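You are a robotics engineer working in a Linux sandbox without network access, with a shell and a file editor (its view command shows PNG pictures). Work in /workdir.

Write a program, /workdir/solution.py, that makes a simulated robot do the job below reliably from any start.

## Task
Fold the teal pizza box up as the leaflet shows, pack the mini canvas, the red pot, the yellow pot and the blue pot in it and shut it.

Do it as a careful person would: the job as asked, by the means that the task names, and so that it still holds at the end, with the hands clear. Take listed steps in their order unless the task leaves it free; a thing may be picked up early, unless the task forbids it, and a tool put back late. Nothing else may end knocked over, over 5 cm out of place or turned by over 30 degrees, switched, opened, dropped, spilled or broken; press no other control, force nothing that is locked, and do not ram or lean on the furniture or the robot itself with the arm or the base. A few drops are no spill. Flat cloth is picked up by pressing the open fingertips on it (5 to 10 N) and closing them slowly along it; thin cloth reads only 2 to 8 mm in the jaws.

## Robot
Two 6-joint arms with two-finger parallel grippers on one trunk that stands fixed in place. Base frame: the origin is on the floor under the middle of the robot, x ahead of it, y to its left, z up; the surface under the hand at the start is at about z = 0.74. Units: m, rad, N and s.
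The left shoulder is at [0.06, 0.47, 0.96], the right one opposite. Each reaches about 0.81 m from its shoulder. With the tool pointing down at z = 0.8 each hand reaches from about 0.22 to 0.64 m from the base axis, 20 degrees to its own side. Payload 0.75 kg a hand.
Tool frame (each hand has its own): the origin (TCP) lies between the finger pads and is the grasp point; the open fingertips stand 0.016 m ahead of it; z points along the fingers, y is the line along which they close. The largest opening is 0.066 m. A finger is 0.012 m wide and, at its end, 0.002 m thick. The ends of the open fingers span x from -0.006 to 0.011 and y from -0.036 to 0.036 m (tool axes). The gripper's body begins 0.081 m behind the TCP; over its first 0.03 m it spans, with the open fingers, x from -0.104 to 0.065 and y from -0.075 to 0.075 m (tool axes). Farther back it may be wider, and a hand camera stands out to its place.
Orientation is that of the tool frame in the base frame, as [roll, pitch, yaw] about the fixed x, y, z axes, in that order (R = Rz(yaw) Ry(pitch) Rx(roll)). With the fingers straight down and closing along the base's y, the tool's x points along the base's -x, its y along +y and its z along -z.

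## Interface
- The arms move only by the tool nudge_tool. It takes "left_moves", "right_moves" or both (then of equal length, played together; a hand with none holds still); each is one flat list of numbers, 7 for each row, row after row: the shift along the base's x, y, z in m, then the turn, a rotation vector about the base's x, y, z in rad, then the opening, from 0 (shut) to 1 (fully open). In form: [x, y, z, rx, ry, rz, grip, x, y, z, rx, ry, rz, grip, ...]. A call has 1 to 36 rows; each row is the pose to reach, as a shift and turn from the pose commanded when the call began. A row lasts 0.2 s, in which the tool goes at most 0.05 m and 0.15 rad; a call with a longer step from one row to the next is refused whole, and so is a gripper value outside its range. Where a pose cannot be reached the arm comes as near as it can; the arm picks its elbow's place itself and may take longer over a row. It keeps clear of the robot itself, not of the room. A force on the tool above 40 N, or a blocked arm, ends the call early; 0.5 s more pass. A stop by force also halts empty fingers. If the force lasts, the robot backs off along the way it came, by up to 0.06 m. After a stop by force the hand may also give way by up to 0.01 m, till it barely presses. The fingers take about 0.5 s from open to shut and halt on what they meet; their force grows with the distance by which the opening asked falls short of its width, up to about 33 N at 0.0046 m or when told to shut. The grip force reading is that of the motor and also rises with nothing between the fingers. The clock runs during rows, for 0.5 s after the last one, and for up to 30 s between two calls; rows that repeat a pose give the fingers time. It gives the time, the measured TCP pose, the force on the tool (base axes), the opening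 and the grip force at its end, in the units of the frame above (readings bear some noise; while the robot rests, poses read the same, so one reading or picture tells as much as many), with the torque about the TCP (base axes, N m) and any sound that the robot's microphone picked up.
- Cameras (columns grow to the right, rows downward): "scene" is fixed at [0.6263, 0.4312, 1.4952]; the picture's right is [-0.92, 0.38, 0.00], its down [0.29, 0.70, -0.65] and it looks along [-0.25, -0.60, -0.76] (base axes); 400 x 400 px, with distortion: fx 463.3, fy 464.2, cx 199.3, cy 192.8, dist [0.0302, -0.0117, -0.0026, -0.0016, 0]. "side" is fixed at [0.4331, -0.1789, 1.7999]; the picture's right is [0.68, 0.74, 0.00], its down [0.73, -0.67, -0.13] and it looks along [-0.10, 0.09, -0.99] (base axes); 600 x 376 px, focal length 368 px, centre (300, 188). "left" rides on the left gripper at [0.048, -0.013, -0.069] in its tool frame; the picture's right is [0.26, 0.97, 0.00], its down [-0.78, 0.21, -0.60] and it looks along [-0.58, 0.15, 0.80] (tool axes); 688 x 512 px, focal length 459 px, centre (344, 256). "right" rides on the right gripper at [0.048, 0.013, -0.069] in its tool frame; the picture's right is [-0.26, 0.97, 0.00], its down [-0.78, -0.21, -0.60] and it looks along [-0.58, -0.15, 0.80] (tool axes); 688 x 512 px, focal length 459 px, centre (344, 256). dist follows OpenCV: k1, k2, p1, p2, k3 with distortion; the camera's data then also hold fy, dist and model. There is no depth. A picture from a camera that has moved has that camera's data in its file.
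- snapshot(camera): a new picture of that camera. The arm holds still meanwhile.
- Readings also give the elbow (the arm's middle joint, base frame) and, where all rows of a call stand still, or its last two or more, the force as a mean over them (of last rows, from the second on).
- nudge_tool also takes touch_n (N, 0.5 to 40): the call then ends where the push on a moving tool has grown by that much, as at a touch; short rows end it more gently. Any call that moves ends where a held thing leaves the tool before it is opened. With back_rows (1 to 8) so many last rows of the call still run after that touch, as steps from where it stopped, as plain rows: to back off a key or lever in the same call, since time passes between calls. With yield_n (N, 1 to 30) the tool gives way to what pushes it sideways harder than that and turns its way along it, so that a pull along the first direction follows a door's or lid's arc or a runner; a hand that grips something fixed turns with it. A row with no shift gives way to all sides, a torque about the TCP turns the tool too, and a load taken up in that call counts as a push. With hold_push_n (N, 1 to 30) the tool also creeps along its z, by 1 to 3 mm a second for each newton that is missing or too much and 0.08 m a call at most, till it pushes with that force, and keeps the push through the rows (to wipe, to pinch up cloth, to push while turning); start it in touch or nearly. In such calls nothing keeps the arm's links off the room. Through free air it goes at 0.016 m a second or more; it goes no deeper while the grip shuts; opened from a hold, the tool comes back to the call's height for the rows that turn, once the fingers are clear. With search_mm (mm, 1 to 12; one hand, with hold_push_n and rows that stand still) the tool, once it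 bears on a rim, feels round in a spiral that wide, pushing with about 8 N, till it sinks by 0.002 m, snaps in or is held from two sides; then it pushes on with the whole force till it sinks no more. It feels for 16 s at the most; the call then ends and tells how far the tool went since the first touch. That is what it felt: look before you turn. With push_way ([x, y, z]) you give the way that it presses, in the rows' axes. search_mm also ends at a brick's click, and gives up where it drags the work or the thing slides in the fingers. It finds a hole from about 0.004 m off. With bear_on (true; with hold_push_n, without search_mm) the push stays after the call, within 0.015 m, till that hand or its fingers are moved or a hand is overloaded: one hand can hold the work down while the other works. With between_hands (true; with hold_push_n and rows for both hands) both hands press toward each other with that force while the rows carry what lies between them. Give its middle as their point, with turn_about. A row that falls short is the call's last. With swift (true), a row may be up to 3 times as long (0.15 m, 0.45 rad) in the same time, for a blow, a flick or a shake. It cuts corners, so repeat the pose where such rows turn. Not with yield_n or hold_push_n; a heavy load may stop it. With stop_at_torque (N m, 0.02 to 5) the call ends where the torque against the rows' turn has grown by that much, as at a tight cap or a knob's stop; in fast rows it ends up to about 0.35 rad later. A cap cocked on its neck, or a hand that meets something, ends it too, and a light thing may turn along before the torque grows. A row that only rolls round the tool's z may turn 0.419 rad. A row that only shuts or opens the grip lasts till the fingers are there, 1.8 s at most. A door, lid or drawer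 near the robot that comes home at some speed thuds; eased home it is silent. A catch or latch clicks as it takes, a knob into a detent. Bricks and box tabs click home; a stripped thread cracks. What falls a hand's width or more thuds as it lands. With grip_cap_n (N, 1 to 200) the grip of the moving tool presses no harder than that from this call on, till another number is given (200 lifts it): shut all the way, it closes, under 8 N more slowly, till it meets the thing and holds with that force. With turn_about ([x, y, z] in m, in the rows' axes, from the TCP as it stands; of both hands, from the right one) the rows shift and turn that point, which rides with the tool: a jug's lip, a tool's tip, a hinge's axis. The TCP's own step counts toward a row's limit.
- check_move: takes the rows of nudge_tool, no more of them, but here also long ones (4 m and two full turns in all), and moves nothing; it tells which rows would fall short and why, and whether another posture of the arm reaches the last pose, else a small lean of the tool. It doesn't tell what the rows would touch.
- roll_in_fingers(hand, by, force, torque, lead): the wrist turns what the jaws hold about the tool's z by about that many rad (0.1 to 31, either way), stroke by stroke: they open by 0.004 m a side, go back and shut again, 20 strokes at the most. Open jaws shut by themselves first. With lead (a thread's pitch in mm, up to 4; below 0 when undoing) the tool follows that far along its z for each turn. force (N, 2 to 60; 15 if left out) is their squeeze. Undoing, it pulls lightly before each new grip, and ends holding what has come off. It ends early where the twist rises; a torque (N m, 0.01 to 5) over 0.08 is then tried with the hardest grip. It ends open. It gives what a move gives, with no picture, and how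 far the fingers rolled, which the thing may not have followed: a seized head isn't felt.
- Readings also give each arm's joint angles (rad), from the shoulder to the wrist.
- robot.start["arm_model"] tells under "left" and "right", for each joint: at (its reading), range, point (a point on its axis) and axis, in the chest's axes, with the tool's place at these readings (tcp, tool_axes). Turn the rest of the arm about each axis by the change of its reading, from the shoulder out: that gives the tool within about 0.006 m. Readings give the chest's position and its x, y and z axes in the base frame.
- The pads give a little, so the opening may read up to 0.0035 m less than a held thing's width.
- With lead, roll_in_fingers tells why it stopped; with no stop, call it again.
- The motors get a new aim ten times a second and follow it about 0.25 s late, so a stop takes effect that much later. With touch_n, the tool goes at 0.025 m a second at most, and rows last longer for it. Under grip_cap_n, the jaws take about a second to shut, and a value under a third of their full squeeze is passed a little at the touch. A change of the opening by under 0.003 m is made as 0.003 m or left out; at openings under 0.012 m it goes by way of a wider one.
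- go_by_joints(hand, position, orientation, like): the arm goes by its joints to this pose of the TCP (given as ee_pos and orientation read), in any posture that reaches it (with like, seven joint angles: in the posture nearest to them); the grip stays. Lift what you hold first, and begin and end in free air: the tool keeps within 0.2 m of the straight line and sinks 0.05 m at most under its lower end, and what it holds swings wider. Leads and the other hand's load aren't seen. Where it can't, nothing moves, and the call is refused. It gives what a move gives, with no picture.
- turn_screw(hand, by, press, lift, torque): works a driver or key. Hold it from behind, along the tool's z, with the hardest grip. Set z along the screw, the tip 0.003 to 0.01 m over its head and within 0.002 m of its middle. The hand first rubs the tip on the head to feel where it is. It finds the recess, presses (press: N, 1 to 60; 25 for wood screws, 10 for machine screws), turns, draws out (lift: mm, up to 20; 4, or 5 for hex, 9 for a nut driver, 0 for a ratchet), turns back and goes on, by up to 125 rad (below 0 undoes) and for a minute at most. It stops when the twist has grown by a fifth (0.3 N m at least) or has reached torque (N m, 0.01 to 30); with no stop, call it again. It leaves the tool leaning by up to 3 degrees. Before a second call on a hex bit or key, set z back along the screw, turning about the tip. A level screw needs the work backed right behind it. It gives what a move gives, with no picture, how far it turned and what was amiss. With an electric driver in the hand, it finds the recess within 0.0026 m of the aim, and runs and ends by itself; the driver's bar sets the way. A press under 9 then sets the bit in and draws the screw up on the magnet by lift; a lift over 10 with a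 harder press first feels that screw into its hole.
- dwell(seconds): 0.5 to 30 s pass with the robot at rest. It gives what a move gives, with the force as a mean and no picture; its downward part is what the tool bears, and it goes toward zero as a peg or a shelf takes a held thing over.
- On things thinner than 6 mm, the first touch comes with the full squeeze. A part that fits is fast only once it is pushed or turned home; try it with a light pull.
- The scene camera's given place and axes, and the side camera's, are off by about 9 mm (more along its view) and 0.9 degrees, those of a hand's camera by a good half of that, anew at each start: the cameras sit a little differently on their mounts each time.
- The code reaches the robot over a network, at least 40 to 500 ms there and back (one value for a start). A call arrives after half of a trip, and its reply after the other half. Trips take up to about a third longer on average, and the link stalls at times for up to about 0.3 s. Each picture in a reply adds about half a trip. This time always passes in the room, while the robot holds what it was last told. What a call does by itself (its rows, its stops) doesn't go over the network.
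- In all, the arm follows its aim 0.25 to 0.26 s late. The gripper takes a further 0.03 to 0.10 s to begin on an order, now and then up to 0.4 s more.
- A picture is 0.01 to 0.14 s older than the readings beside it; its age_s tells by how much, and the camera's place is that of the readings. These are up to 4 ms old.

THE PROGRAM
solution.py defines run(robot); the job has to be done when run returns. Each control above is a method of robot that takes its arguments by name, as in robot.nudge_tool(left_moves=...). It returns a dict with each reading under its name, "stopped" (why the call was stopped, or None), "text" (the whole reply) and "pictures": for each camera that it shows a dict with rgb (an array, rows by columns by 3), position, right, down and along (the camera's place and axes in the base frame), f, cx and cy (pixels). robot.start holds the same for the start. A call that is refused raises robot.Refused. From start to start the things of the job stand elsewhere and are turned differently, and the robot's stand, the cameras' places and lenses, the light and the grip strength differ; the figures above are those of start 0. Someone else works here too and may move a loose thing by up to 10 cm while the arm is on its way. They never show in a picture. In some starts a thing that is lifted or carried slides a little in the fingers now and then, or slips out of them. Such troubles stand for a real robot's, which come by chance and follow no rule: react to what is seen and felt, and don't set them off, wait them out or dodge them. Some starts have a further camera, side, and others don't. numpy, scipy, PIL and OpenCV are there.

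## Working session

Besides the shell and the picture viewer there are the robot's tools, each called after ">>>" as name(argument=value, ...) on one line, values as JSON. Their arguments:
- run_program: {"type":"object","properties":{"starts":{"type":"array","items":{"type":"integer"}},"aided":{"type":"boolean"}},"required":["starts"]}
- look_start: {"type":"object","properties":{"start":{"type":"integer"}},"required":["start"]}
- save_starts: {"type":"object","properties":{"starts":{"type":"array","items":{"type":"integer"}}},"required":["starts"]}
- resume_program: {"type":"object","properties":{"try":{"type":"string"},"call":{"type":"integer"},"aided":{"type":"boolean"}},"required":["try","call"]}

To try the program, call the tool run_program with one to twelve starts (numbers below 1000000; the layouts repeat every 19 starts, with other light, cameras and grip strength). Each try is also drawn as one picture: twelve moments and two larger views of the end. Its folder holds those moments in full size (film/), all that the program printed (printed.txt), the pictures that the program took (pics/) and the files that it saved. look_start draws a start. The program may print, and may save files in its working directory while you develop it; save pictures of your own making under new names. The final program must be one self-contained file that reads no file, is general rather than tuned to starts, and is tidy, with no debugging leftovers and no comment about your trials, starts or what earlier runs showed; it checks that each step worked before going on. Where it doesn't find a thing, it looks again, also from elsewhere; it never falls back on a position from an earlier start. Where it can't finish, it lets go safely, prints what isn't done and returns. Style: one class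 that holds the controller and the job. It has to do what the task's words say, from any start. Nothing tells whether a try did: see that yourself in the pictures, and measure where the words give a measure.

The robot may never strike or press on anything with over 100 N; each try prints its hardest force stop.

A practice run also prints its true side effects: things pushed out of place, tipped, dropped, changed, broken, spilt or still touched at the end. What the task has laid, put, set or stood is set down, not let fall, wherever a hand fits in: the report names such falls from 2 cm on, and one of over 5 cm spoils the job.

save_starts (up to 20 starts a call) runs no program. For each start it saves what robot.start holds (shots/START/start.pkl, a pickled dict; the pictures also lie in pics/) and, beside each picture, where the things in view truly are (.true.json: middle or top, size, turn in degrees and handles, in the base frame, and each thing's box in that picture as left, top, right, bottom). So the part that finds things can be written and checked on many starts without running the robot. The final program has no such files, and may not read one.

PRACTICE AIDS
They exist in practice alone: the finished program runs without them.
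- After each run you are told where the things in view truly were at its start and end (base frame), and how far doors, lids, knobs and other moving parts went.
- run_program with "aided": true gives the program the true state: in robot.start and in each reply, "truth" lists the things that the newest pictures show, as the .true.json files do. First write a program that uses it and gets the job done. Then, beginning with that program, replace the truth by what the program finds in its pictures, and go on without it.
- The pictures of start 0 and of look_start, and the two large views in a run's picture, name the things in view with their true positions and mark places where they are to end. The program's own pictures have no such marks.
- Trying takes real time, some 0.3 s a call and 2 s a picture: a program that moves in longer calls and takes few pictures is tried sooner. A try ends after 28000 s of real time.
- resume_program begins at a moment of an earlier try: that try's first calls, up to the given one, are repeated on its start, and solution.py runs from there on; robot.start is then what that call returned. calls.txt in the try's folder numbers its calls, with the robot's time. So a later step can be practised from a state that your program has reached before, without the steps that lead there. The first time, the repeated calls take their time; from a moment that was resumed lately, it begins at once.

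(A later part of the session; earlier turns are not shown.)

```bash
cd /workdir && sed -n 520,1010p solution.py
```

```text
            self.lose_track(hand)
        self.places, self.first_places, self.outlooks = {}, [], cycle(OUTLOOKS)
        self.suspicions, self.last_eye, self.front_x, self.wing_caught = [], None, 0, False
        self.obstacles = self.walls = np.zeros((0, 3))

    # --------------------------------------------------------------------------- controller

    def call(self, control, **arguments):
        """Use one of the robot's controls and keep its readings and sounds."""
        try:
            reply = getattr(self.robot, control)(**arguments)
        except self.robot.Refused as refusal:
            raise Setback(f'{control} was refused: {refusal}') from None
        if 'left_ee_pos' in reply:
            self.reading = reply
        self.sounds += ' '.join(re.findall(r'heard:.*', reply['text']))
        return reply

    def joints(self, hand):
        return np.delete(self.reading[f'{hand}_joint angles'], 2)

    def width(self, hand):
        return self.reading[f'{hand}_opening'] * 1000

    def squeeze(self, hand):
        return self.reading[f'{hand}_finger_force']

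    def tcp(self, hand, joints, states):
        """Where the TCP truly is at these joint readings."""
        errors = states[..., ERRORS[hand]]
        return shift(errors[..., 6:9]) @ arm_frames(hand, joints + errors[..., :6])[-1]

    def tip(self, hand):
        """Where the tip frame is now."""
        return self.tcp(hand, self.joints(hand), self.mean) @ TIP

    def goal(self, hand):
        """Where the tip frame was last sent."""
        return self.tcp(hand, self.arms[hand].joints, self.mean) @ TIP

    def posture(self, hand, pose, margin=0.0):
        """The joint readings that bring the tip frame to a pose, or None."""
        errors = self.mean[ERRORS[hand]]
        joints = arm_joints(hand, shift(-errors[6:9]) @ pose @ np.linalg.inv(TIP))
        if joints is None:
            return None
        joints = joints - errors[:6]
        inside = (joints > JOINT_LOW + margin).all() and (joints < JOINT_HIGH - margin).all()
        return joints if inside else None

    def reaches(self, hand, *poses):
        return all(self.posture(hand, pose, 0.04) is not None for pose in poses)

    def need_posture(self, hand, pose):
        joints = self.posture(hand, pose)
        if joints is None:
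            raise Setback(f'the {hand} hand does not reach {pose[:3, 3].round()}')
        return joints

    def unloaded(self, hand, joints):
        """The command under which the joints rest at these readings."""
        return arm_frames(hand, joints + joint_lag(hand, joints)[0])[-1]

    def lose_track(self, hand):
        """Carry on from the readings: at the start and after any stop the command isn't known."""
        arm = self.arms[hand]
        arm.joints = self.joints(hand)
        arm.sent = self.unloaded(hand, arm.joints)
        arm.sense, arm.bias, arm.wrench = np.zeros((3, 6))
        arm.adrift = True

    def anchor(self, hand):
        """In free air, set the command outright so that it is known again."""
        arm = self.arms[hand]
        tcp = self.unloaded(hand, arm.joints)
        self.call('go_by_joints', hand=hand, position=(tcp[:3, 3] / 1000).tolist(),
                  orientation=Rotation.from_matrix(tcp[:3, :3]).as_euler('xyz').tolist(),
                  like=np.insert(arm.joints, 2, 0).tolist())
        arm.sent, arm.adrift = tcp, False
        arm.sense, arm.bias = np.zeros((2, 6))

    def command(self, hand, joints, opening, wrench):
        """The row that takes the soft joints to these readings, against friction and load."""
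        arm = self.arms[hand]
        travel = joints - arm.joints
        sense = np.clip(arm.sense + travel / 0.001, -1, 1)
        arm.bias = arm.bias * np.exp(-abs(travel) / 0.05) * (sense * arm.sense > 0)
        arm.joints, arm.sense, arm.opening, arm.wrench = joints, sense, opening, wrench
        lag, friction = joint_lag(hand, joints, wrench)
        return arm_frames(hand, joints + lag + friction * sense + arm.bias)[-1], opening

    def send(self, rows, loaded=False, **options):
        """Play rows of (TCP command, opening). Only a loaded hand minds a slip from its grip."""
        count = len(next(iter(rows.values())))
        done = restarts = 0
        while done < count:
            batch, ends = self.batch({hand: rows[hand][done:] for hand in rows})
            moves = {}
            for hand, part in batch.items():
                steps = [(*difference(self.arms[hand].sent, pose), opening) for pose, opening in part]
                moves[f'{hand}_moves'] = np.ravel(
                    [(*offset / 1000, *np.radians(turn), np.clip(opening / OPEN, 0, 1))
                     for offset, turn, opening in steps]).tolist()
            reply = self.call('nudge_tool', **moves, **options)
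            stopped = reply['stopped'] or ' '.join(re.findall(r'.*out of reach.*', reply['text']))
            if not stopped:
                for hand, part in batch.items():
                    self.arms[hand].sent = part[-1][0]
                done += ends[-1]
            elif 'held thing' in stopped and not loaded and restarts < 8:
                for hand, arm in self.arms.items():
                    wanted, arm.sent, arm.adrift = arm.sent, self.unloaded(hand, self.joints(hand)), True
                    if hand not in rows:
                        self.send({hand: [(wanted, arm.opening)]})
                row = re.search(r'row (\d+)', stopped)
                done += max(ends[min(int(row.group(1)), len(ends)) - 1] - 1, 0) if row else 0
                restarts += 1
            else:
                for hand in SIDE:
                    self.lose_track(hand)
                raise Setback(stopped)

    def batch(self, rows):
        """As many of the rows as go in one call, long steps split; and how many each completes."""
        batch, ends = {hand: [] for hand in rows}, []
        last = {hand: self.arms[hand].sent for hand in rows}
        for done, row in enumerate(zip(*rows.values())):
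            steps = [difference(last[hand], pose) for hand, (pose, _) in zip(rows, row)]
            parts = int(max(max(length(offset) / 48, length(turn) / 8.4) for offset, turn in steps)) + 1
            for hand, (pose, opening) in zip(rows, row):
                batch[hand] += [(between(last[hand], pose, k / parts), opening) for k in range(1, parts + 1)]
                last[hand] = pose
            ends += [done] * (parts - 1) + [done + 1]
            if len(ends) >= 36:
                break
        return {hand: part[:36] for hand, part in batch.items()}, ends[:36]

    def move_both(self, ways, step=25, turn=6, wait=0, **options):
        """Take hands through their aims together, along straight lines, so far in each row."""
        tracks = {hand: [] for hand in ways}
        last = {hand: Aim(self.goal(hand), self.arms[hand].opening, self.arms[hand].wrench) for hand in ways}
        for aims in zip(*ways.values()):
            aims = {hand: aim if aim.opening is not None else aim._replace(opening=last[hand].opening)
                    for hand, aim in zip(ways, aims)}
            count = 1
            for hand, aim in aims.items():
                offset, twist = difference(last[hand].pose, aim.pose)
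                count = max(count, length(offset) / step, length(twist) / turn,
                            abs(aim.opening - last[hand].opening) / 23,
                            length(aim.wrench[:3] - last[hand].wrench[:3]) / 3)
            count = int(np.ceil(count - 1e-6))
            for hand, aim in aims.items():
                start = last[hand]
                for part in np.arange(1, count + 1) / count:
                    tracks[hand].append((self.need_posture(hand, between(start.pose, aim.pose, part)),
                                         start.opening + (aim.opening - start.opening) * part,
                                         start.wrench + (aim.wrench - start.wrench) * part))
            last = aims
        self.send({hand: [self.command(hand, *point) for point in track + track[-1:] * wait]
                   for hand, track in tracks.items()}, **options)

    def move(self, hand, *aims, **options):
        self.move_both({hand: aims}, **options)

    def glide(self, hand, aim):
        """Go to an aim through free air, turning each joint evenly; over the box if it is in the way."""
        arm = self.arms[hand]
        if arm.adrift:
            self.anchor(hand)
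        opening = arm.opening if aim.opening is None else aim.opening
        ends = self.goal(hand), aim.pose
        box, tracks = self.box_points(), []
        for height in (0, 130, 200, 270, 340):
            lifted = [self.posture(hand, shift((TABLE + height - pose[2, 3]) * Z) @ pose)
                      for pose in ends if pose[2, 3] < TABLE + height]
            stops = [arm.joints, *(joints for joints in lifted if joints is not None),
                     self.need_posture(hand, aim.pose)]
            track = np.vstack([np.linspace(start, end, int(abs(end - start).max() / 0.1) + 2)[1:]
                               for start, end in zip(stops, stops[1:])])
            seen = carry(np.linalg.inv(self.tcp(hand, track, self.mean) @ TIP), box)
            tracks.append((within_hand(seen, OPEN, 18).sum(), track))
        track = min(tracks, key=lambda option: option[0])[1]
        self.send({hand: [self.command(hand, joints, opening, aim.wrench) for joints in track]})

    def settle(self, *hands):
        """Make up what the joints still lack to their goal."""
        rows = {}
        for hand in hands:
            arm = self.arms[hand]
            if length(difference(self.tip(hand), self.goal(hand))[0]) > 1.2:
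                lack = arm.joints - self.joints(hand)
                far, behind = abs(lack) > 0.0015, lack * arm.sense > 0.9 * abs(lack)
                arm.bias = np.where(far, np.where(behind, arm.bias + lack, 0), arm.bias)
                arm.sense = np.where(far, np.sign(lack), arm.sense)
                rows[hand] = [self.command(hand, arm.joints, arm.opening, arm.wrench)]
        if rows:
            self.send(rows)

    def rise(self, hand, height, opening=None, **options):
        """Ease off and go straight up, till the tips are at least so high over the table."""
        pose = self.goal(hand)
        self.move(hand, Aim(shift(4 * Z) @ pose, opening),
                  Aim(shift(max(TABLE + height - pose[2, 3], 4) * Z) @ pose), **options)

    def pause(self, seconds):
        self.call('dwell', seconds=seconds)

    def at(self, point, turn, opening=None, force=(0, 0, 0), torque=(0, 0, 0)):
        """An aim that is given in the working frame."""
        axes = self.frame[:3, :3]
        return Aim(self.frame @ shift(point) @ turn, opening, np.r_[axes @ force, axes @ torque])

    def finger_at(self, point, turn, toward, opening, grip=None, **load):
        """An aim that puts the end of one finger, the one lying that way, on a point."""
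        offset = np.sign(turn[:3, 1] @ toward) * turn[:3, 1] * opening / 2
        return self.at(point - offset, turn, opening if grip is None else grip, **load)

    def leaning(self, hand, points, look, limit=40):
        """The most upright turn of the tool with which the tips reach all these points, or None."""
        behind = bearing(SHOULDER[hand] - np.mean(points, 0))
        for lean in range(0, limit + 1, 5):
            turn = tool(look, lean, behind)
            if self.reaches(hand, *(shift(points) @ turn)):
                return turn
        return None

    # --------------------------------------------------------------------------- the filter

    def assume(self, place, value, spread):
        """Replace what is known of a part of the state."""
        index = np.atleast_1d(np.arange(STATE_SIZE)[place])
        self.cov[index, :] = self.cov[:, index] = 0
        self.mean[index] = value
        self.cov[index, index] = np.square(spread)

    def disturb(self, distance, turn):
        """Allow for the box having slid on the table."""
        self.cov[PLACE, PLACE] += np.square([distance, distance, turn])

    def slacken(self, names, spread):
        """Allow for these creases having given a little."""
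        for name in names:
            self.cov[CREASE[name], CREASE[name]] += spread ** 2

    def expect(self, angles, spread):
        for name, angle in angles.items():
            self.assume(CREASE[name], angle, spread)

    def angle(self, name):
        return self.mean[CREASE[name]]

    def doubt(self, name):
        return np.sqrt(self.cov[CREASE[name], CREASE[name]])

    def view(self, camera, reply=None):
        """A picture, with its teal parts and the parts that the hand's own fingers leave free."""
        picture = (reply or self.call('snapshot', camera=camera))['pictures'][camera]
        view = SimpleNamespace(camera=camera, picture=picture, teal=tealness(picture['rgb']),
                               card=tealness(picture['rgb'], 4))
        if camera in SIDE:
            view.joints, view.opening = self.joints(camera), self.width(camera)
        self.mask_robot(view)
        return view

    def mask_robot(self, view):
        """Mark the pixels that the robot's beam and the camera's own hand leave free."""
        view.free = np.zeros(view.teal.shape, np.float32)
        view.free[2:-2, 2:-2] = 1
        for face in BEAM:
            cv2.fillPoly(view.free, [np.int32(np.clip(self.pixels(view, face), -9000, 9000))], 0)
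        if view.camera in SIDE:
            errors = np.sqrt(np.diag(self.cov)[ERRORS[view.camera]][9:12])
            for side in (-1, 1):
                outline = finger_outline(view.opening, side)
                outline[[0, 4]] += (outline[[0, 4]] - outline[[1, 3]]) * 0.4
                pixels = np.int32(project(view.picture, carry(self.tip_in_camera(view, self.mean), outline)))
                cv2.fillConvexPoly(view.free, cv2.convexHull(pixels), 0)
                cv2.polylines(view.free, [pixels], False, 0, int(14 + 12 * errors.min()))

    def tip_in_camera(self, view, states):
        mount = CAMERA_MOUNT[view.camera] @ rigid(states[..., ERRORS[view.camera]][..., 9:])
        return np.linalg.inv(mount) @ TIP

    def camera_pose(self, view, states):
        errors = states[..., ERRORS[view.camera]]
        if view.camera in SIDE:
            return (self.tcp(view.camera, view.joints, states) @ rigid(states[..., JITTER])
                    @ CAMERA_MOUNT[view.camera] @ rigid(errors[..., 9:]))
        picture, given = view.picture, np.eye(4)
        given[:3] = np.c_[picture['right'], picture['down'], picture['along'], picture['position'] * 1000]
        return given @ rigid(errors)

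    def pixels(self, view, points):
        """Where points of the room show in a picture."""
        return project(view.picture, carry(np.linalg.inv(self.camera_pose(view, self.mean)), points))

    def panels_in_camera(self, view, states):
        return np.linalg.inv(self.camera_pose(view, states))[..., None, :, :] @ panel_poses(states)

    def evidence(self, view):
        """For each pixel, how much it speaks for card (1) or against it (-1)."""
        dark = view.picture['rgb'].max(-1) < 60
        against = np.where(view.teal < -0.06, 1.0, np.where(dark, 0.1, 0.4))
        return np.float32(np.where(view.teal > 0.1, 1.0, -against) * view.free)

    def silhouettes(self, view, states, shrink):
        """The box as the picture would show it in each of these states, drawn small."""
        poses = self.panels_in_camera(view, states)
        rings = [np.int32(np.clip(project(view.picture, carry(poses[:, k], ring)), -4000, 4000) * 16 / shrink - 6)
                 for k, ring in enumerate(RINGS)]
        for outlines in zip(*rings):
            drawing = np.zeros(np.array(view.teal.shape) // shrink, np.uint8)
            for outline in outlines:
                cv2.fillPoly(drawing, [outline], 1, shift=4)
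            yield drawing

    def visible_edges(self, view, state):
        """Pairs of points along the edges where card should show against something else."""
        poses = self.panels_in_camera(view, state)
        eye = np.linalg.inv(poses)[EDGES.panel, :3, 3]
        points = EDGES.points + np.sign(eye[:, 2:]) * HALF_CARD * Z
        sight = (eye - points) / length(eye - points)[:, None]
        probe = np.maximum(length(eye - points) * 2.5 / view.picture['f'], 1)[:, None] * EDGES.normals
        inside, outside = (first_face(poses, np.zeros(3), on_panels(poses, EDGES.panel, points + probe * k))
                           for k in (-1, 1))
        cut_shows = EDGES.cut & ((sight * EDGES.normals).sum(1) * 2 * HALF_CARD > length(probe))
        seen = on_panels(poses, EDGES.panel, points)
        keep = ((abs(inside - 1) < 0.01) & (abs(sight[:, 2]) > 0.25) & (seen[:, 2] > 40)
                & (np.isinf(outside) | cut_shows & (outside > 1.02))
                & (sample(view.free, project(view.picture, seen)) > 0.99))
        along = np.cross(Z, EDGES.normals) * np.sign(eye[:, 2:])
        return EDGES.panel[keep], np.stack([points, points + along])[:, keep]

    def edge_offsets(self, view, pixels, normals, radius, card):
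        """How far along each normal the nearest strong end of the teal lies, and how strong it is."""
        offsets = np.arange(-np.ceil(radius.max()) - 3, np.ceil(radius.max()) + 4)
        line = pixels[:, None] + normals[:, None] * offsets[:, None]
        teal = sample(view.card, line)
        inner, outer = teal[:, :-4], teal[:, 4:]
        strength = np.clip((inner - outer) / 0.3, 0, None) * (inner > 0.08) * (outer < 0.08)
        if card:
            free = sample(view.free, line)
            strength *= free[:, :-4] * free[:, 4:] * np.clip(0.3 - outer / 0.06, 0.3, 1)
        drop = np.maximum(teal[:, 1:-3] - teal[:, 3:-1], 0)
        offsets = offsets[2:-2]
        score = np.minimum(strength, 1) * drop * np.exp(-np.square(offsets / radius[:, None]))
        best = np.clip((score * (abs(offsets) <= radius[:, None])).argmax(1), 1, len(offsets) - 2)
        rows, near = np.arange(len(pixels))[:, None], best[:, None] + (-1, 0, 1)
        weights = np.square(drop[rows, near]) + 1e-9
        found = (offsets[near] * weights).sum(1) / weights.sum(1)
        return found, np.minimum(strength[rows[:, 0], best], 1) * (abs(found) <= radius)

    def root(self):
        """Matrix that turns independent unit errors into errors of the state."""
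        values, vectors = np.linalg.eigh(self.cov)
        return (vectors * np.sqrt(np.abs(values)))[:, values > 1e-10]

    def fit_edges(self, view, edges_of, root, guess, card=True):
        """Fit edges of the model to a picture. Gives the state, its covariance and the match."""
        radius = None
        for _ in range(9):
            state = self.mean + root @ guess
            place, noise = edges_of(state)
            if len(noise) < 12:
                return None
            ends = project(view.picture, place(state))
            normals = (ends[1] - ends[0])[:, ::-1] * (-1, 1)
            normals /= length(normals)[:, None] + 1e-9
            moved = project(view.picture, place(state + 0.01 * root.T))[:, 0]
            slopes = ((moved - ends[0]) * normals).sum(-1).T / 0.01
            radius = (min(2.5 * np.percentile(length(slopes), 90), 20 if card else 70)
                      if radius is None else radius * 0.7)
            reach = np.clip(3 * length(slopes), 4, max(radius, 4))
            found, strength = self.edge_offsets(view, ends[0], normals, reach, card)
            target = found + slopes @ guess
            for scale in (1, 0.5, 0.3):
                miss = target - slopes @ guess
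                weights = strength / (1 + np.square(miss / (reach * scale))) ** 2 / np.square(noise)
                information = np.eye(len(guess)) + slopes.T @ (slopes * weights[:, None])
                guess = np.linalg.solve(information, slopes.T @ (weights * target))
        matched = (strength > 0.15) & (abs(target - slopes @ guess) < 2.5)
        return SimpleNamespace(mean=self.mean + root @ guess, cov=root @ np.linalg.solve(information, root.T),
                               matched=matched.sum(), share=matched.mean(), surprise=length(guess))

    def fit_outline(self, view, root):
        """Search the likely states for one whose silhouette covers the teal of the picture."""
        def dots(states):
            seen = on_panels(self.panels_in_camera(view, states), DOTS.panel, DOTS.points)
            return project(view.picture, seen)

        pixels = dots(self.mean)
        shown = sample(view.free, pixels) > 0
        slopes = (dots(self.mean + 0.01 * root.T) - pixels)[:, shown].reshape(root.shape[1], -1) / 0.01
        ways, sizes, _ = np.linalg.svd(slopes / np.sqrt(shown.sum() + 1), full_matrices=False)
        ways = ways[:, sizes > 1.5]
        if not ways.size:
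            return np.zeros(root.shape[1])
        shrink = 4 if view.camera in SIDE else 2
        evidence = cv2.resize(self.evidence(view), np.flip(view.teal.shape) // shrink, interpolation=cv2.INTER_AREA)
        random = np.random.default_rng(0)
        centre, spread = np.zeros(ways.shape[1]), np.eye(ways.shape[1]) * 1.5
        for _ in range(9):
            trials = np.vstack([centre, random.multivariate_normal(centre, spread, 160)])
            drawings = self.silhouettes(view, self.mean + trials @ (root @ ways).T, shrink)
            scores = np.array([np.vdot(evidence, drawing) for drawing in drawings]) - 6 * length(trials) ** 2
            best = trials[np.argsort(-scores)[:20]]
            spread = 0.15 * spread + 0.85 * (best - centre).T @ (best - centre) / len(best)
            centre = best.mean(0)
        return ways @ centre

    def absorb(self, view):
        """Update the state from the box's edges in a picture. Gives how well they fitted."""
        def edges_of(state):
            panels, ends = self.visible_edges(view, state)

            def place(states):
                return on_panels(self.panels_in_camera(view, states)[..., None, :, :, :], panels, ends)
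            return place, np.hypot(1.5 * view.picture['f'] / length(place(state)[0]), 1.5)

        self.assume(JITTER, 0, [0.7] * 3 + [0.2] * 3)
        root = self.root()
        fits = [self.fit_edges(view, edges_of, root, guess)
                for guess in (np.zeros(root.shape[1]), self.fit_outline(view, root))]
        fit = max(filter(None, fits), key=lambda fit: fit.matched - fit.surprise ** 2 / 2, default=None)
        fitted = fit is not None and fit.matched >= 20 and fit.share > 0.5
        if fitted:
            self.mean, self.cov = fit.mean, fit.cov
        self.assume(JITTER, 0, 0)
        return fit.matched * fit.share if fitted else 0

    def absorb_fingers(self, view):
        """Learn how the camera sits from the open fingers, once card has shown all round them."""
        arm = self.arms[view.camera]
        if arm.sighted or view.opening < OPEN - 1:
            return
        arm.backdrop = np.maximum(arm.backdrop, view.teal)
        ends = []
        for side in (-1, 1):
            corners = finger_outline(view.opening, side)
            for start, end, reach in ((1, 0, 0.5), (2, 3, 1), (3, 4, 0.5)):
                way = corners[end] - corners[start]
                points = corners[start] + np.linspace(0.1, 0.9, 10)[:, None] * way * reach
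                ends.append([points, points + way / length(way) * side * (start - end)])
        ends = np.concatenate(ends, 1)

        def place(states):
            return carry(self.tip_in_camera(view, states)[..., None, :, :], ends)

        root = self.root()
        fit = self.fit_edges(SimpleNamespace(picture=view.picture, card=arm.backdrop),
                             lambda state: (place, np.full(ends.shape[1], 3.0)), root,
                             np.zeros(root.shape[1]), card=False)
        if fit.share > 0.8:
            self.mean, self.cov, arm.sighted = fit.mean, fit.cov, True
            self.mask_robot(view)

    def search_box(self, views, centre, spans):
        """The likeliest places and turns of the box, folded as it is believed to be."""
        state = self.mean.copy()
        state[BOX] = 0
        dots = on_panels(panel_poses(state), DOTS.panel, DOTS.points)[::2]
        maps = [cv2.GaussianBlur(self.evidence(view), (0, 0), 3) for view in views]

        def ranked(middle, reach, steps):
            axes = (mid + np.arange(-span, span + 1, step) for mid, span, step in zip(middle, reach, steps))
            grid = np.stack(np.meshgrid(*axes), -1).reshape(-1, 3)
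            scores = []
            for part in np.array_split(grid, len(grid) // 500 + 1):
                points = carry(laid(part), dots)
                scores += list(sum(sample(evidence, self.pixels(view, points)).mean(1)
                                   for view, evidence in zip(views, maps)))
            return grid[np.argsort(scores)[::-1]]

        places, rest = [], ranked(centre, spans, (20, 20, 8))
        while len(rest) and len(places) < 4:
            places.append(ranked(rest[0], (20, 20, 8), (5, 5, 2))[0])
            rest = rest[abs(wrap(rest[:, 2] - rest[0, 2])) > 28]
        return places

    def suppose_box(self, place):
        self.assume(BOX, (place[0], place[1], TABLE, 0, 0, place[2]), (25, 25, 0.3, 0.05, 0.05, 6))

    def choose(self, guesses, views, least):
        """Adopt the guess that fits the pictures best, if those of the hands fit so well at least."""
        before, outcomes = (self.mean, self.cov), []
        for guess in guesses:
            self.mean, self.cov = before[0].copy(), before[1].copy()
            guess()
            fits = [self.absorb(view) * (view.camera in SIDE) for view in views]
            outcomes.append((sum(fits), self.mean, self.cov))
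        fit, *after = max(outcomes, key=lambda outcome: outcome[0])
```

```bash
cd /workdir && sed -n 1010,1460p solution.py
```

```text
        fit, *after = max(outcomes, key=lambda outcome: outcome[0])
        self.mean, self.cov = after if fit > least else before
        return fit > least

    def choose_place(self, places, views):
        return self.choose([partial(self.suppose_box, place) for place in places], views, 40 * len(views))

    def spot(self, view, name, near=None):
        """How well a thing shows in a picture (from 1 up it does), and the pose of its top."""
        thing = THINGS[name]
        low, size = ((190, -280), (540, 780)) if near is None else (near[:2] - 130, (260, 260))
        x, y = np.mgrid[:size[0], :size[1]] + np.reshape(low, (2, 1, 1))
        points = np.stack([x, y, np.full(x.shape, TABLE + thing.height)], -1)
        pixels = self.pixels(view, points)
        top = sample(np.float32(view.picture['rgb']), pixels)
        sharp = length(points - self.camera_pose(view, self.mean)[:3, 3]) < 1.2 * view.picture['f']
        usable = cv2.distanceTransform(np.uint8(sample(view.free, pixels) * sharp > 0.9), cv2.DIST_L2, 3) > 18
        score, cell, turn = spot_pot(top, usable, thing.colour) if thing.colour else spot_canvas(top, usable)
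        return score, shift(points[tuple(cell)]) @ spin(Z, turn)

    # --------------------------------------------------------------------------- looking

    def park(self, hand):
        """Take a hand up and aside, where it is out of the other's way."""
        box, place = self.box_points(), REST[hand].copy()
        place[2] = box[length((box - place)[:, :2]) < 170, 2].max(initial=place[2] - 70) + 70
        if length(self.goal(hand)[:3, 3] - place) > 20:
            self.rise(hand, 90)
            self.glide(hand, Aim(shift(place) @ tool(20 * SIDE[hand])))

    def make_room(self, hand, point):
        """Park the other hand if it is idle and near a point that this hand is to go to."""
        other = OTHER[hand]
        if not self.arms[other].busy and length(self.goal(other)[:2, 3] - point[:2]) < 300:
            self.park(other)

    def peer(self, hand, target, look, height, lean=0, roll=0):
        """Take a picture of a point over the open fingers, from as near this pose as is safe."""
        target = np.asarray(target, float)
        point = target + height * (Z - heading(look) * np.tan(np.radians(SIGHT + lean)))
        for _ in range(30):
            pose = shift(point) @ spin(heading(look), roll) @ tool(look, lean, look + 180)
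            if inside(AIRSPACE, point) and self.reaches(hand, pose):
                break
            point = point + 0.05 * (REST[hand] - point) * (1, 1, 0)
            sight = target - point
            if length(sight[:2]) > 30:
                look = bearing(sight)
            lean = np.clip(np.degrees(np.arctan2(length(sight[:2]), height)) - SIGHT, -20, 30)
        self.make_room(hand, point)
        self.glide(hand, Aim(pose, OPEN))
        self.move(hand, Aim(pose))
        return self.view(hand)

    def in_room(self, x, y, z=0):
        """A point of the box frame."""
        return carry(box_pose(self.mean), (x, y, z))

    def box_place(self):
        return self.mean[PLACE]

    def box_points(self):
        return on_panels(panel_poses(self.mean), DOTS.panel, DOTS.points)

    def blank_middle(self):
        """Middle of the part of the blank that doesn't lie under the robot's beam."""
        points = self.box_points()
        return points[points[:, 0] > min(230, points[:, 0].max() - 50)].mean(0)

    def find_blank(self):
        """Find the blank in the fixed camera's picture and make sure of it from close by."""
        for hand in SIDE:
            self.park(hand)
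        views = [self.view(camera, self.robot.start) for camera in SIDE] + [self.view('scene')]
        for hand, looks in (('right', (40, -20)), ('left', (-50, -10)), ('right', (-70, 100))):
            places = self.search_box(views, (400, -100, 0), (200, 240, 176))
            self.suppose_box(places[0])
            near = [self.peer(hand, self.blank_middle(), look, 190) for look in looks]
            for view in near:
                self.absorb_fingers(view)
            views += near
            if self.choose_place(self.search_box(views, (400, -100, 0), (200, 240, 176)), near):
                return
        raise Setback('the blank is not to be seen')

    def track_box(self, *views):
        """Update the state from these pictures; search round about if the box has moved far.

        Crease angles that are suspected besides the expected ones are tried too.
        """
        guesses = [partial(self.expect, angles, 7) for angles in [{}] + self.suspicions]
        if self.choose(guesses, views, 25):
            self.suspicions = []
            return
        sights = [(hand, look) for hand, look in (('right', 30), ('left', -50)) if not self.arms[hand].busy]
        for hand, _ in sights:
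            self.park(hand)
        scene = self.view('scene')
        views = [self.peer(hand, self.in_room(0, 0), look, 220) for hand, look in sights]
        if not (self.choose(guesses, views, 50 * len(views)) or self.choose_place(
                self.search_box([scene, *views], self.box_place(), (120, 120, 48)), views)):
            raise Setback('the box is not to be seen')
        self.suspicions = []

    def calibrate(self, hand):
        """Look at the flat blank in many postures, to learn the errors of an arm and its camera."""
        side = SIDE[hand]
        for x, y, look, height, lean, roll in (
                (0, 0, 50, 190, 0, 0), (0, 0, 60, 100, 0, 0), (60, 0, 0, 130, -15, 15),
                (-60, 0, 90, 130, 15, -15), (0, 0, 130, 150, 0, 0), (0, 50, -30, 150, 0, 0),
                (0, 0, -90, 120, -10, 0), (0, 0, 50, 60, 25, 0)):
            target = self.in_room(x, (y + 30) * side + 20)
            view = self.peer(hand, target, look * side, height, lean, roll)
            self.absorb_fingers(view)
            self.absorb(view)

    def survey(self, name):
        """Search the table for a thing, and note the other things that show on the way."""
        sightings = []
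        for hand, x, y, look in islice(self.outlooks, len(OUTLOOKS)):
            view = self.peer(hand, (x, y, TABLE), look, 210)
            finds = {other: self.spot(view, other) for other in THINGS if other not in self.places}
            self.places.update({other: pose for other, (score, pose) in finds.items() if score > 1})
            if name in self.places:
                return
            sightings.append(finds[name])
        if not self.confirm(name, max(sightings, key=lambda sighting: sighting[0])[1][:3, 3]):
            raise Setback(f'the {name} is not to be seen')

    def confirm(self, name, point, hand=None):
        """Look for a thing from close by and note its pose. Tells whether it is near that point."""
        for turn in (0, -50, -100):
            eye = hand or min(SIDE, key=lambda side: length(SHOULDER[side] - point))
            look = np.clip(bearing(point - SHOULDER[eye]), -90, 20) + turn
            score, pose = self.spot(self.peer(eye, point, look, 100), name, point)
            if score > 1 and length(pose[:3, 3] - point) < 25:
                self.places[name], self.last_eye = pose, eye
                return True
            if score > 1:
                point = pose[:3, 3]
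            elif turn:
                break
        return False

    def locate(self, name, hand=None):
        """Find out exactly where a thing lies now."""
        for _ in range(3):
            if name not in self.places:
                self.survey(name)
            if self.confirm(name, self.places.pop(name)[:3, 3], hand):
                return
        raise Setback(f'the {name} is not to be seen from close by')

    # --------------------------------------------------------------------------- the things

    def note_obstacles(self, name):
        """Note what is in the way of a thing: the edges of the box and the other things."""
        edges = on_panels(panel_poses(self.mean), EDGES.panel, EDGES.points)
        self.walls = edges[edges[:, 2] > TABLE + 15]
        self.obstacles = np.vstack([edges[::2]] + [carry(pose, THINGS[other].points)
                                                   for other, pose in self.places.items() if other != name])

    def passes(self, hand, poses, opening, margin):
        """Whether a hand reaches all these poses and keeps off the raised parts of the box."""
        return (self.reaches(hand, *poses)
                and not within_hand(carry(np.linalg.inv(poses), self.walls), opening, margin).any())

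    def finger_room(self, name, tips):
        """How far the fingers on both sides of a thing stay from anything else."""
        return gap(carry(tips, np.outer((-1, 1), Y) * (THINGS[name].width / 2 + 9)), self.obstacles)

    def grasp(self, hand, name, pose, lean):
        """A pose of the tips that takes a thing with this lean and touches nothing else, or None."""
        thing = THINGS[name]
        middle = pose[:3, 3] - (thing.height - 10) * Z
        outward = bearing(middle - SHOULDER[hand])
        if thing.colour:
            looks = outward + np.array([0, -30, 30, -60, 60, -90, 90])
        else:
            looks = [outward + wrap(2 * (bearing(pose[:3, 1]) - outward)) / 2]
        for look in looks:
            tips = shift(middle) @ tool(look, lean, look + 180) @ shift(5 * Z)
            if (self.passes(hand, tips @ shift(np.outer((0, -30), Z)), thing.width + 18, 4)
                    and self.finger_room(name, tips) > 11):
                return tips
        return None

    def carrying_way(self, hand, name, grasp, end):
        """Poses that carry a thing low but clear of the box, or None if there is no such way."""
        width = THINGS[name].width
        if not (self.passes(hand, [end], width + 8, 3) and self.finger_room(name, end) > 6):
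            return None
        way = [between(grasp, end, part) for part in np.linspace(0, 1, 13)]
        way = [shift(np.interp(gap(pose[:3, 3], self.walls), (85, 125), (OVER_WALL, OVER_THINGS)) * Z) @ pose
               for pose in way]
        return [grasp, *way, end] if self.passes(hand, way, width, 8) else None

    def plan_carry(self, name, pose, targets, arrived, steepest=40):
        """The easiest way to carry a thing to a target at which it has arrived, or None."""
        foot, best = shift(-pose[:3, 3] * (1, 1, 0) - TABLE * Z), None
        for lean, hand in product(range(0, steepest + 1, 5), SIDE):
            near = [target for target in targets if target.hand == hand
                    and length((target.point - SHOULDER[hand])[:2]) < UPRIGHT_REACH + 3.3 * lean
                    and (best is None or target.cost + 2 * lean < best.cost)]
            grasp = self.grasp(hand, name, pose, lean) if near else None
            for target in near[:12] if grasp is not None else ():
                motion = shift(target.point) @ spin(Z, target.look - bearing(-grasp[:3, 0])) @ foot
                way = self.carrying_way(hand, name, grasp, motion @ grasp)
                if way and arrived(name, motion @ pose):
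                    best = SimpleNamespace(cost=target.cost + 2 * lean, hand=hand, way=way, motion=motion)
                    break
        return best

    def transfer(self, name, plan):
        """Take a thing, carry it as planned, set it down and let it go."""
        thing, hand, point = THINGS[name], plan.hand, self.places[name][:3, 3]
        grasp, *way, end = plan.way
        self.make_room(hand, end[:3, 3])
        self.glide(hand, Aim(grasp @ shift(-60 * Z), min(thing.width + 18, OPEN)))
        score, pose = self.spot(self.view(hand), name, point)
        if score > 1 and length(pose[:3, 3] - point) > 8:
            self.places[name] = pose
            raise Setback(f'the {name} has been moved')
        self.move(hand, Aim(grasp @ shift(-24 * Z)))
        self.settle(hand)
        self.move(hand, Aim(grasp), step=8)
        self.move(hand, Aim(grasp, 0), wait=3, grip_cap_n=16)
        if abs(self.width(hand) - thing.grip) > 6:
            raise Setback(f'the {name} is not in the jaws')
        self.arms[hand].unload = Aim(grasp)
        self.move(hand, *map(Aim, way), step=30, loaded=True)
        self.arms[hand].unload = Aim(end)
        self.settle(hand)
        self.move(hand, Aim(shift(8 * Z) @ end), Aim(shift(-Z) @ end, wrench=-2 * np.eye(6)[2]),
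                  step=10, loaded=True)
        if abs(self.width(hand) - thing.grip) > 6:
            raise Setback(f'the {name} has slipped out')
        self.places[name], self.arms[hand].unload = plan.motion @ self.places[name], None
        self.move(hand, Aim(end, thing.width + 8), wait=1)
        self.move(hand, Aim(end @ shift(-30 * Z)), Aim(shift(70 * Z) @ end @ shift(-30 * Z)))

    def bare(self, point):
        """Whether a point is on the table and clear of the leaflet, going by where things stood."""
        firsts = self.first_places
        beyond = any(bearing(first) >= bearing(point) and length(first[:2]) <= length(point[:2]) for first in firsts)
        return inside(PRESSABLE, point) or (
            (beyond or inside(SURELY_TABLE, point)) and bearing(point) > min(map(bearing, firsts)) - 2
            and sum(point[:2]) < max(850, *(sum(first[:2]) for first in firsts)))

    def touch_point(self, hand, name):
        """Where a fingertip presses on a thing: in its middle, or nearer if that is out of reach."""
        middle = self.places[name][:3, 3]
        outward = middle - SHOULDER[hand]
        lack = np.clip(length(outward[:2]) - FAR_REACH, 0, THINGS[name].width / 2 - 10)
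        return middle - lack * heading(bearing(outward))

    def slide_thing(self, name, good):
        """Slide a thing under a fingertip, by the shortest clear way to a pose that is good."""
        points, pose = THINGS[name].points, self.places[name]
        start, room = pose[:3, 3], min(gap(carry(pose, points), self.obstacles), 15)
        hands = sorted(SIDE, key=lambda hand: length(SHOULDER[hand] - start))
        touches = {hand: self.touch_point(hand, name) for hand in hands}
        for distance, way, hand in product(range(30, 200, 15), range(0, 360, 15), hands):
            slide = distance * heading(way)
            swept = carry(shift(np.linspace(0.15 * slide, 1.15 * slide, 10)) @ pose, points)
            if not self.bare(start + slide) or gap(swept.reshape(-1, 3), self.obstacles) < room:
                continue
            path = touches[hand] + np.linspace(0 * slide, 1.15 * slide, 3)
            turn = self.leaning(hand, path, bearing(start - SHOULDER[hand]), 45)
            if (turn is not None and self.passes(hand, shift(path) @ turn, 0, 8)
                    and good(shift(0.85 * slide) @ pose) and good(shift(slide) @ pose)):
                self.drag({hand: (path, turn)}, 6)
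                self.places[name] = shift(slide) @ pose
                return True
        return False

    def bring(self, name, arrived, targets_of, watch):
        """Move a thing till it has arrived, and tell whether it has.

        If it can't be carried as it lies, it is first slid to where it can.
        """
        def good(steepest, pose):
            return arrived(name, pose) or self.plan_carry(name, pose, targets, arrived, steepest)

        def drawn_in(pose):
            return remoteness(pose[:3, 3]) + 30 < FAR_REACH < remoteness(self.places[name][:3, 3])

        hand = None
        for _ in range(7):
            self.locate(name, hand)
            self.note_obstacles(name)
            if arrived(name, self.places[name]):
                return True
            targets = sorted(targets_of(name), key=lambda target: target.cost)
            plan = self.plan_carry(name, self.places[name], targets, arrived)
            hand = plan and plan.hand
            if plan and hand != self.last_eye:
                continue
            if plan:
                self.transfer(name, plan)
            elif not any(self.slide_thing(name, test) for test in (partial(good, 20), partial(good, 40), drawn_in)):
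                break
            watch()
        return False

    def find_things(self):
        for name in THINGS:
            if name not in self.places:
                self.survey(name)
        self.first_places = self.first_places or [pose[:3, 3] for pose in self.places.values()]

    def clear_workplace(self):
        """Move aside what lies where the box is to be slid and folded, or would lie beside its lid."""
        stations = self.route() + [FOR_FRONT]
        route = np.vstack([np.linspace(start, end, 10) for start, end in zip(stations, stations[1:])])
        keep_out = np.vstack([carry(laid(route), EDGES.points[EDGES.cut][::3]).reshape(-1, 3),
                              carry(laid(route[::2]), DOTS.points[::2]).reshape(-1, 3),
                              carry(laid(FOR_PACKING), BESIDE_LID)])

        def aside(name, pose):
            return gap(carry(pose, THINGS[name].points), keep_out) > 18

        def ready(name, pose):
            return aside(name, pose) and any(self.grasp(hand, name, pose, lean) is not None
                                             for hand, lean in product(SIDE, (10, 25)))

        def spots(name):
            size, start = length(THINGS[name].points).max(), self.places[name][:3, 3]
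            for x, y in product(range(300, 680, 10), range(-120, 400, 10)):
                point = np.array([x, y, TABLE])
                far = remoteness(point) - UPRIGHT_REACH
                if far > 120 or not self.bare(point):
                    continue
                lack = max(size + 22 - gap(point, self.obstacles), size + 28 - gap(point, keep_out), 0)
                cost = length(point - start) + 3 * max(far - 40, 0) + 20 * (lack + max(far - 75, 0))
                for hand in SIDE if lack < 10 else ():
                    yield Target(cost, hand, point, bearing(point - SHOULDER[hand]))

        self.find_things()
        for wanted in (ready, ready, aside):
            for name in THINGS:
                self.note_obstacles(name)
                if not wanted(name, self.places[name]):
                    self.bring(name, wanted, spots, lambda: None)
        if not all(aside(*item) for item in self.places.items()):
            raise Setback('a thing stays in the way of the blank')

    # --------------------------------------------------------------------------- sliding the blank

    def drag(self, strokes, push):
        """Press shut fingertips on something and draw it along their paths."""
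        def aim(hand, point, force=np.zeros(3)):
            return Aim(shift(point) @ strokes[hand][1], 0, np.r_[force, 0, 0, 0])

        for hand, (path, _) in strokes.items():
            if len(strokes) == 1:
                self.make_room(hand, path.mean(0))
            self.rise(hand, 70)
        for hand in sorted(strokes, key=lambda hand: length(self.goal(hand)[:3, 3] - REST[hand]), reverse=True):
            self.glide(hand, aim(hand, strokes[hand][0][0] + 50 * Z))
        self.move_both({hand: [aim(hand, path[0] + 8 * Z), aim(hand, path[0] + Z, -push * Z)]
                        for hand, (path, _) in strokes.items()}, step=12, grip_cap_n=10)
        try:
            self.move_both({hand: [aim(hand, end + Z, push * (0.5 * (end - start) / length(end - start) - Z))
                                   for start, end in zip(path, path[1:])]
                            for hand, (path, _) in strokes.items()}, step=10)
        except Setback:  # a stroke that is cut short still does some good
            for hand in strokes:
                self.rise(hand, 70)
        else:
            self.move_both({hand: [aim(hand, path[-1] + Z, -push * Z), aim(hand, path[-1] + 5 * Z),
                                   aim(hand, path[-1] + 70 * Z)] for hand, (path, _) in strokes.items()})

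    def route(self):
        """The places through which the flat blank slides to where its sides are raised."""
        x, y, turn = self.box_place()
        turn = wrap(turn - 90) + 90
        detour = DETOUR[int(y < DETOUR[0][1] + 25 and turn > 0):] if turn < 80 else ()
        return [np.array(place, float) for place in ((x, y, turn), *detour, FOR_SIDES)]

    def plan_stroke(self, start, end):
        """Paths for fingertips that bring the blank nearer to a place, and where it will then be."""
        sides_flat = self.angle('left side') + self.angle('right side') < 10
        handles = HANDLES if sides_flat else HANDLES[abs(HANDLES[:, 0]) < 50]
        for part in np.array([1, 0.6, 0.3]) * min(1, 45 / (abs(end[2] - start[2]) + 1e-6)):
            route = np.linspace(start, start + 1.08 * part * (end - start), 5)
            paths = np.swapaxes(carry(laid(route), handles + 2 * HALF_CARD * Z), 0, 1)
            paths = [path for path in paths if all(inside(PRESSABLE, point) for point in path)]
            strokes = {hand: [(path, self.leaning(hand, path, 20 * SIDE[hand])) for path in paths] for hand in SIDE}
            pairs = [{'left': left, 'right': right} for left in strokes['left'] for right in strokes['right']
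                     if left[1] is not None and right[1] is not None
                     and (left[0] - right[0])[:, 1].min() > 130 and length(left[0][0] - right[0][0]) > 250]
            if pairs:
                return max(pairs, key=lambda pair: length(pair['left'][0][0] - pair['right'][0][0])
                           - 400 * sum(1 + turn[2, 2] for _, turn in pair.values())), start + part * (end - start)
        middle = self.blank_middle() + HALF_CARD * Z
        hand = min(SIDE, key=lambda hand: length(SHOULDER[hand] - middle))
        slide = (end - start) * (1, 1, 0) + (0.1, 0, 0)
        path = middle + np.outer((0, 1), slide * min(1, 80 / length(slide)))
        turn = self.leaning(hand, path, 20 * SIDE[hand])
        if turn is None:
            raise Setback('no hand reaches the blank')
        return {hand: (path, turn)}, start + path[1] - path[0]

    def slide_blank(self):
        """Slide and turn the flat blank to where its sides are raised."""
        for stroke in range(14):
            start, end, *_ = self.route()
            lack, ease = start - FOR_SIDES, 1 + max(stroke - 6, 0) / 6
            if length(lack[:2]) < 14 * ease and abs(lack[2]) < 5 * ease:
                return
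            strokes, reached = self.plan_stroke(start, end)
            self.drag(strokes, 8)
            self.disturb(12, 3 + abs(reached[2] - start[2]) / 6)
            self.mean[PLACE] = reached
            self.park('left')
            self.track_box(self.peer('right', self.blank_middle(), 30, 190))
        raise Setback('the blank does not slide into place')

    # --------------------------------------------------------------------------- folding

    def inspect(self, *sights):
        """Look at the box from these sights (hand, x, y, look, height) and work in its frame."""
        views = [self.peer(hand, self.in_room(x, y, 20), self.box_place()[2] + look, height)
                 for hand, x, y, look, height in sights]
        self.track_box(*views)
        self.frame = box_pose(self.mean)
        return views

    def hold(self, hand, x, y, turn, opening=OPEN):
        """Keep the box in place under the fingertips, rolling the hand till both of them bear."""
        height = 3.5 + 4.8 * abs(turn[2, 0])
        self.glide(hand, self.at((x, y, 100), turn, opening))
        self.move(hand, self.at((x, y, 12), turn))
        self.settle(hand)
        self.move(hand, self.at((x, y, height + 1), turn, force=-2 * Z),
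                  self.at((x, y, height), turn, force=-20 * Z), step=6)
        self.arms[hand].busy = True
        axis = np.cross(Z, turn[:3, 1])
        for _ in range(4):
            tipping = self.reading[f'{hand}_torque'] @ self.frame[:3, :3] @ axis
            if not opening or abs(tipping) < 0.25:
                break
            turn = spin(axis, 1.1 * tipping) @ turn
            self.move(hand, self.at((x, y, height), turn, force=-20 * Z))

    def release(self, hand):
        self.arms[hand].busy = False
        self.rise(hand, 110)

    def clamp(self, hand, aim, name, thickness, force):
```

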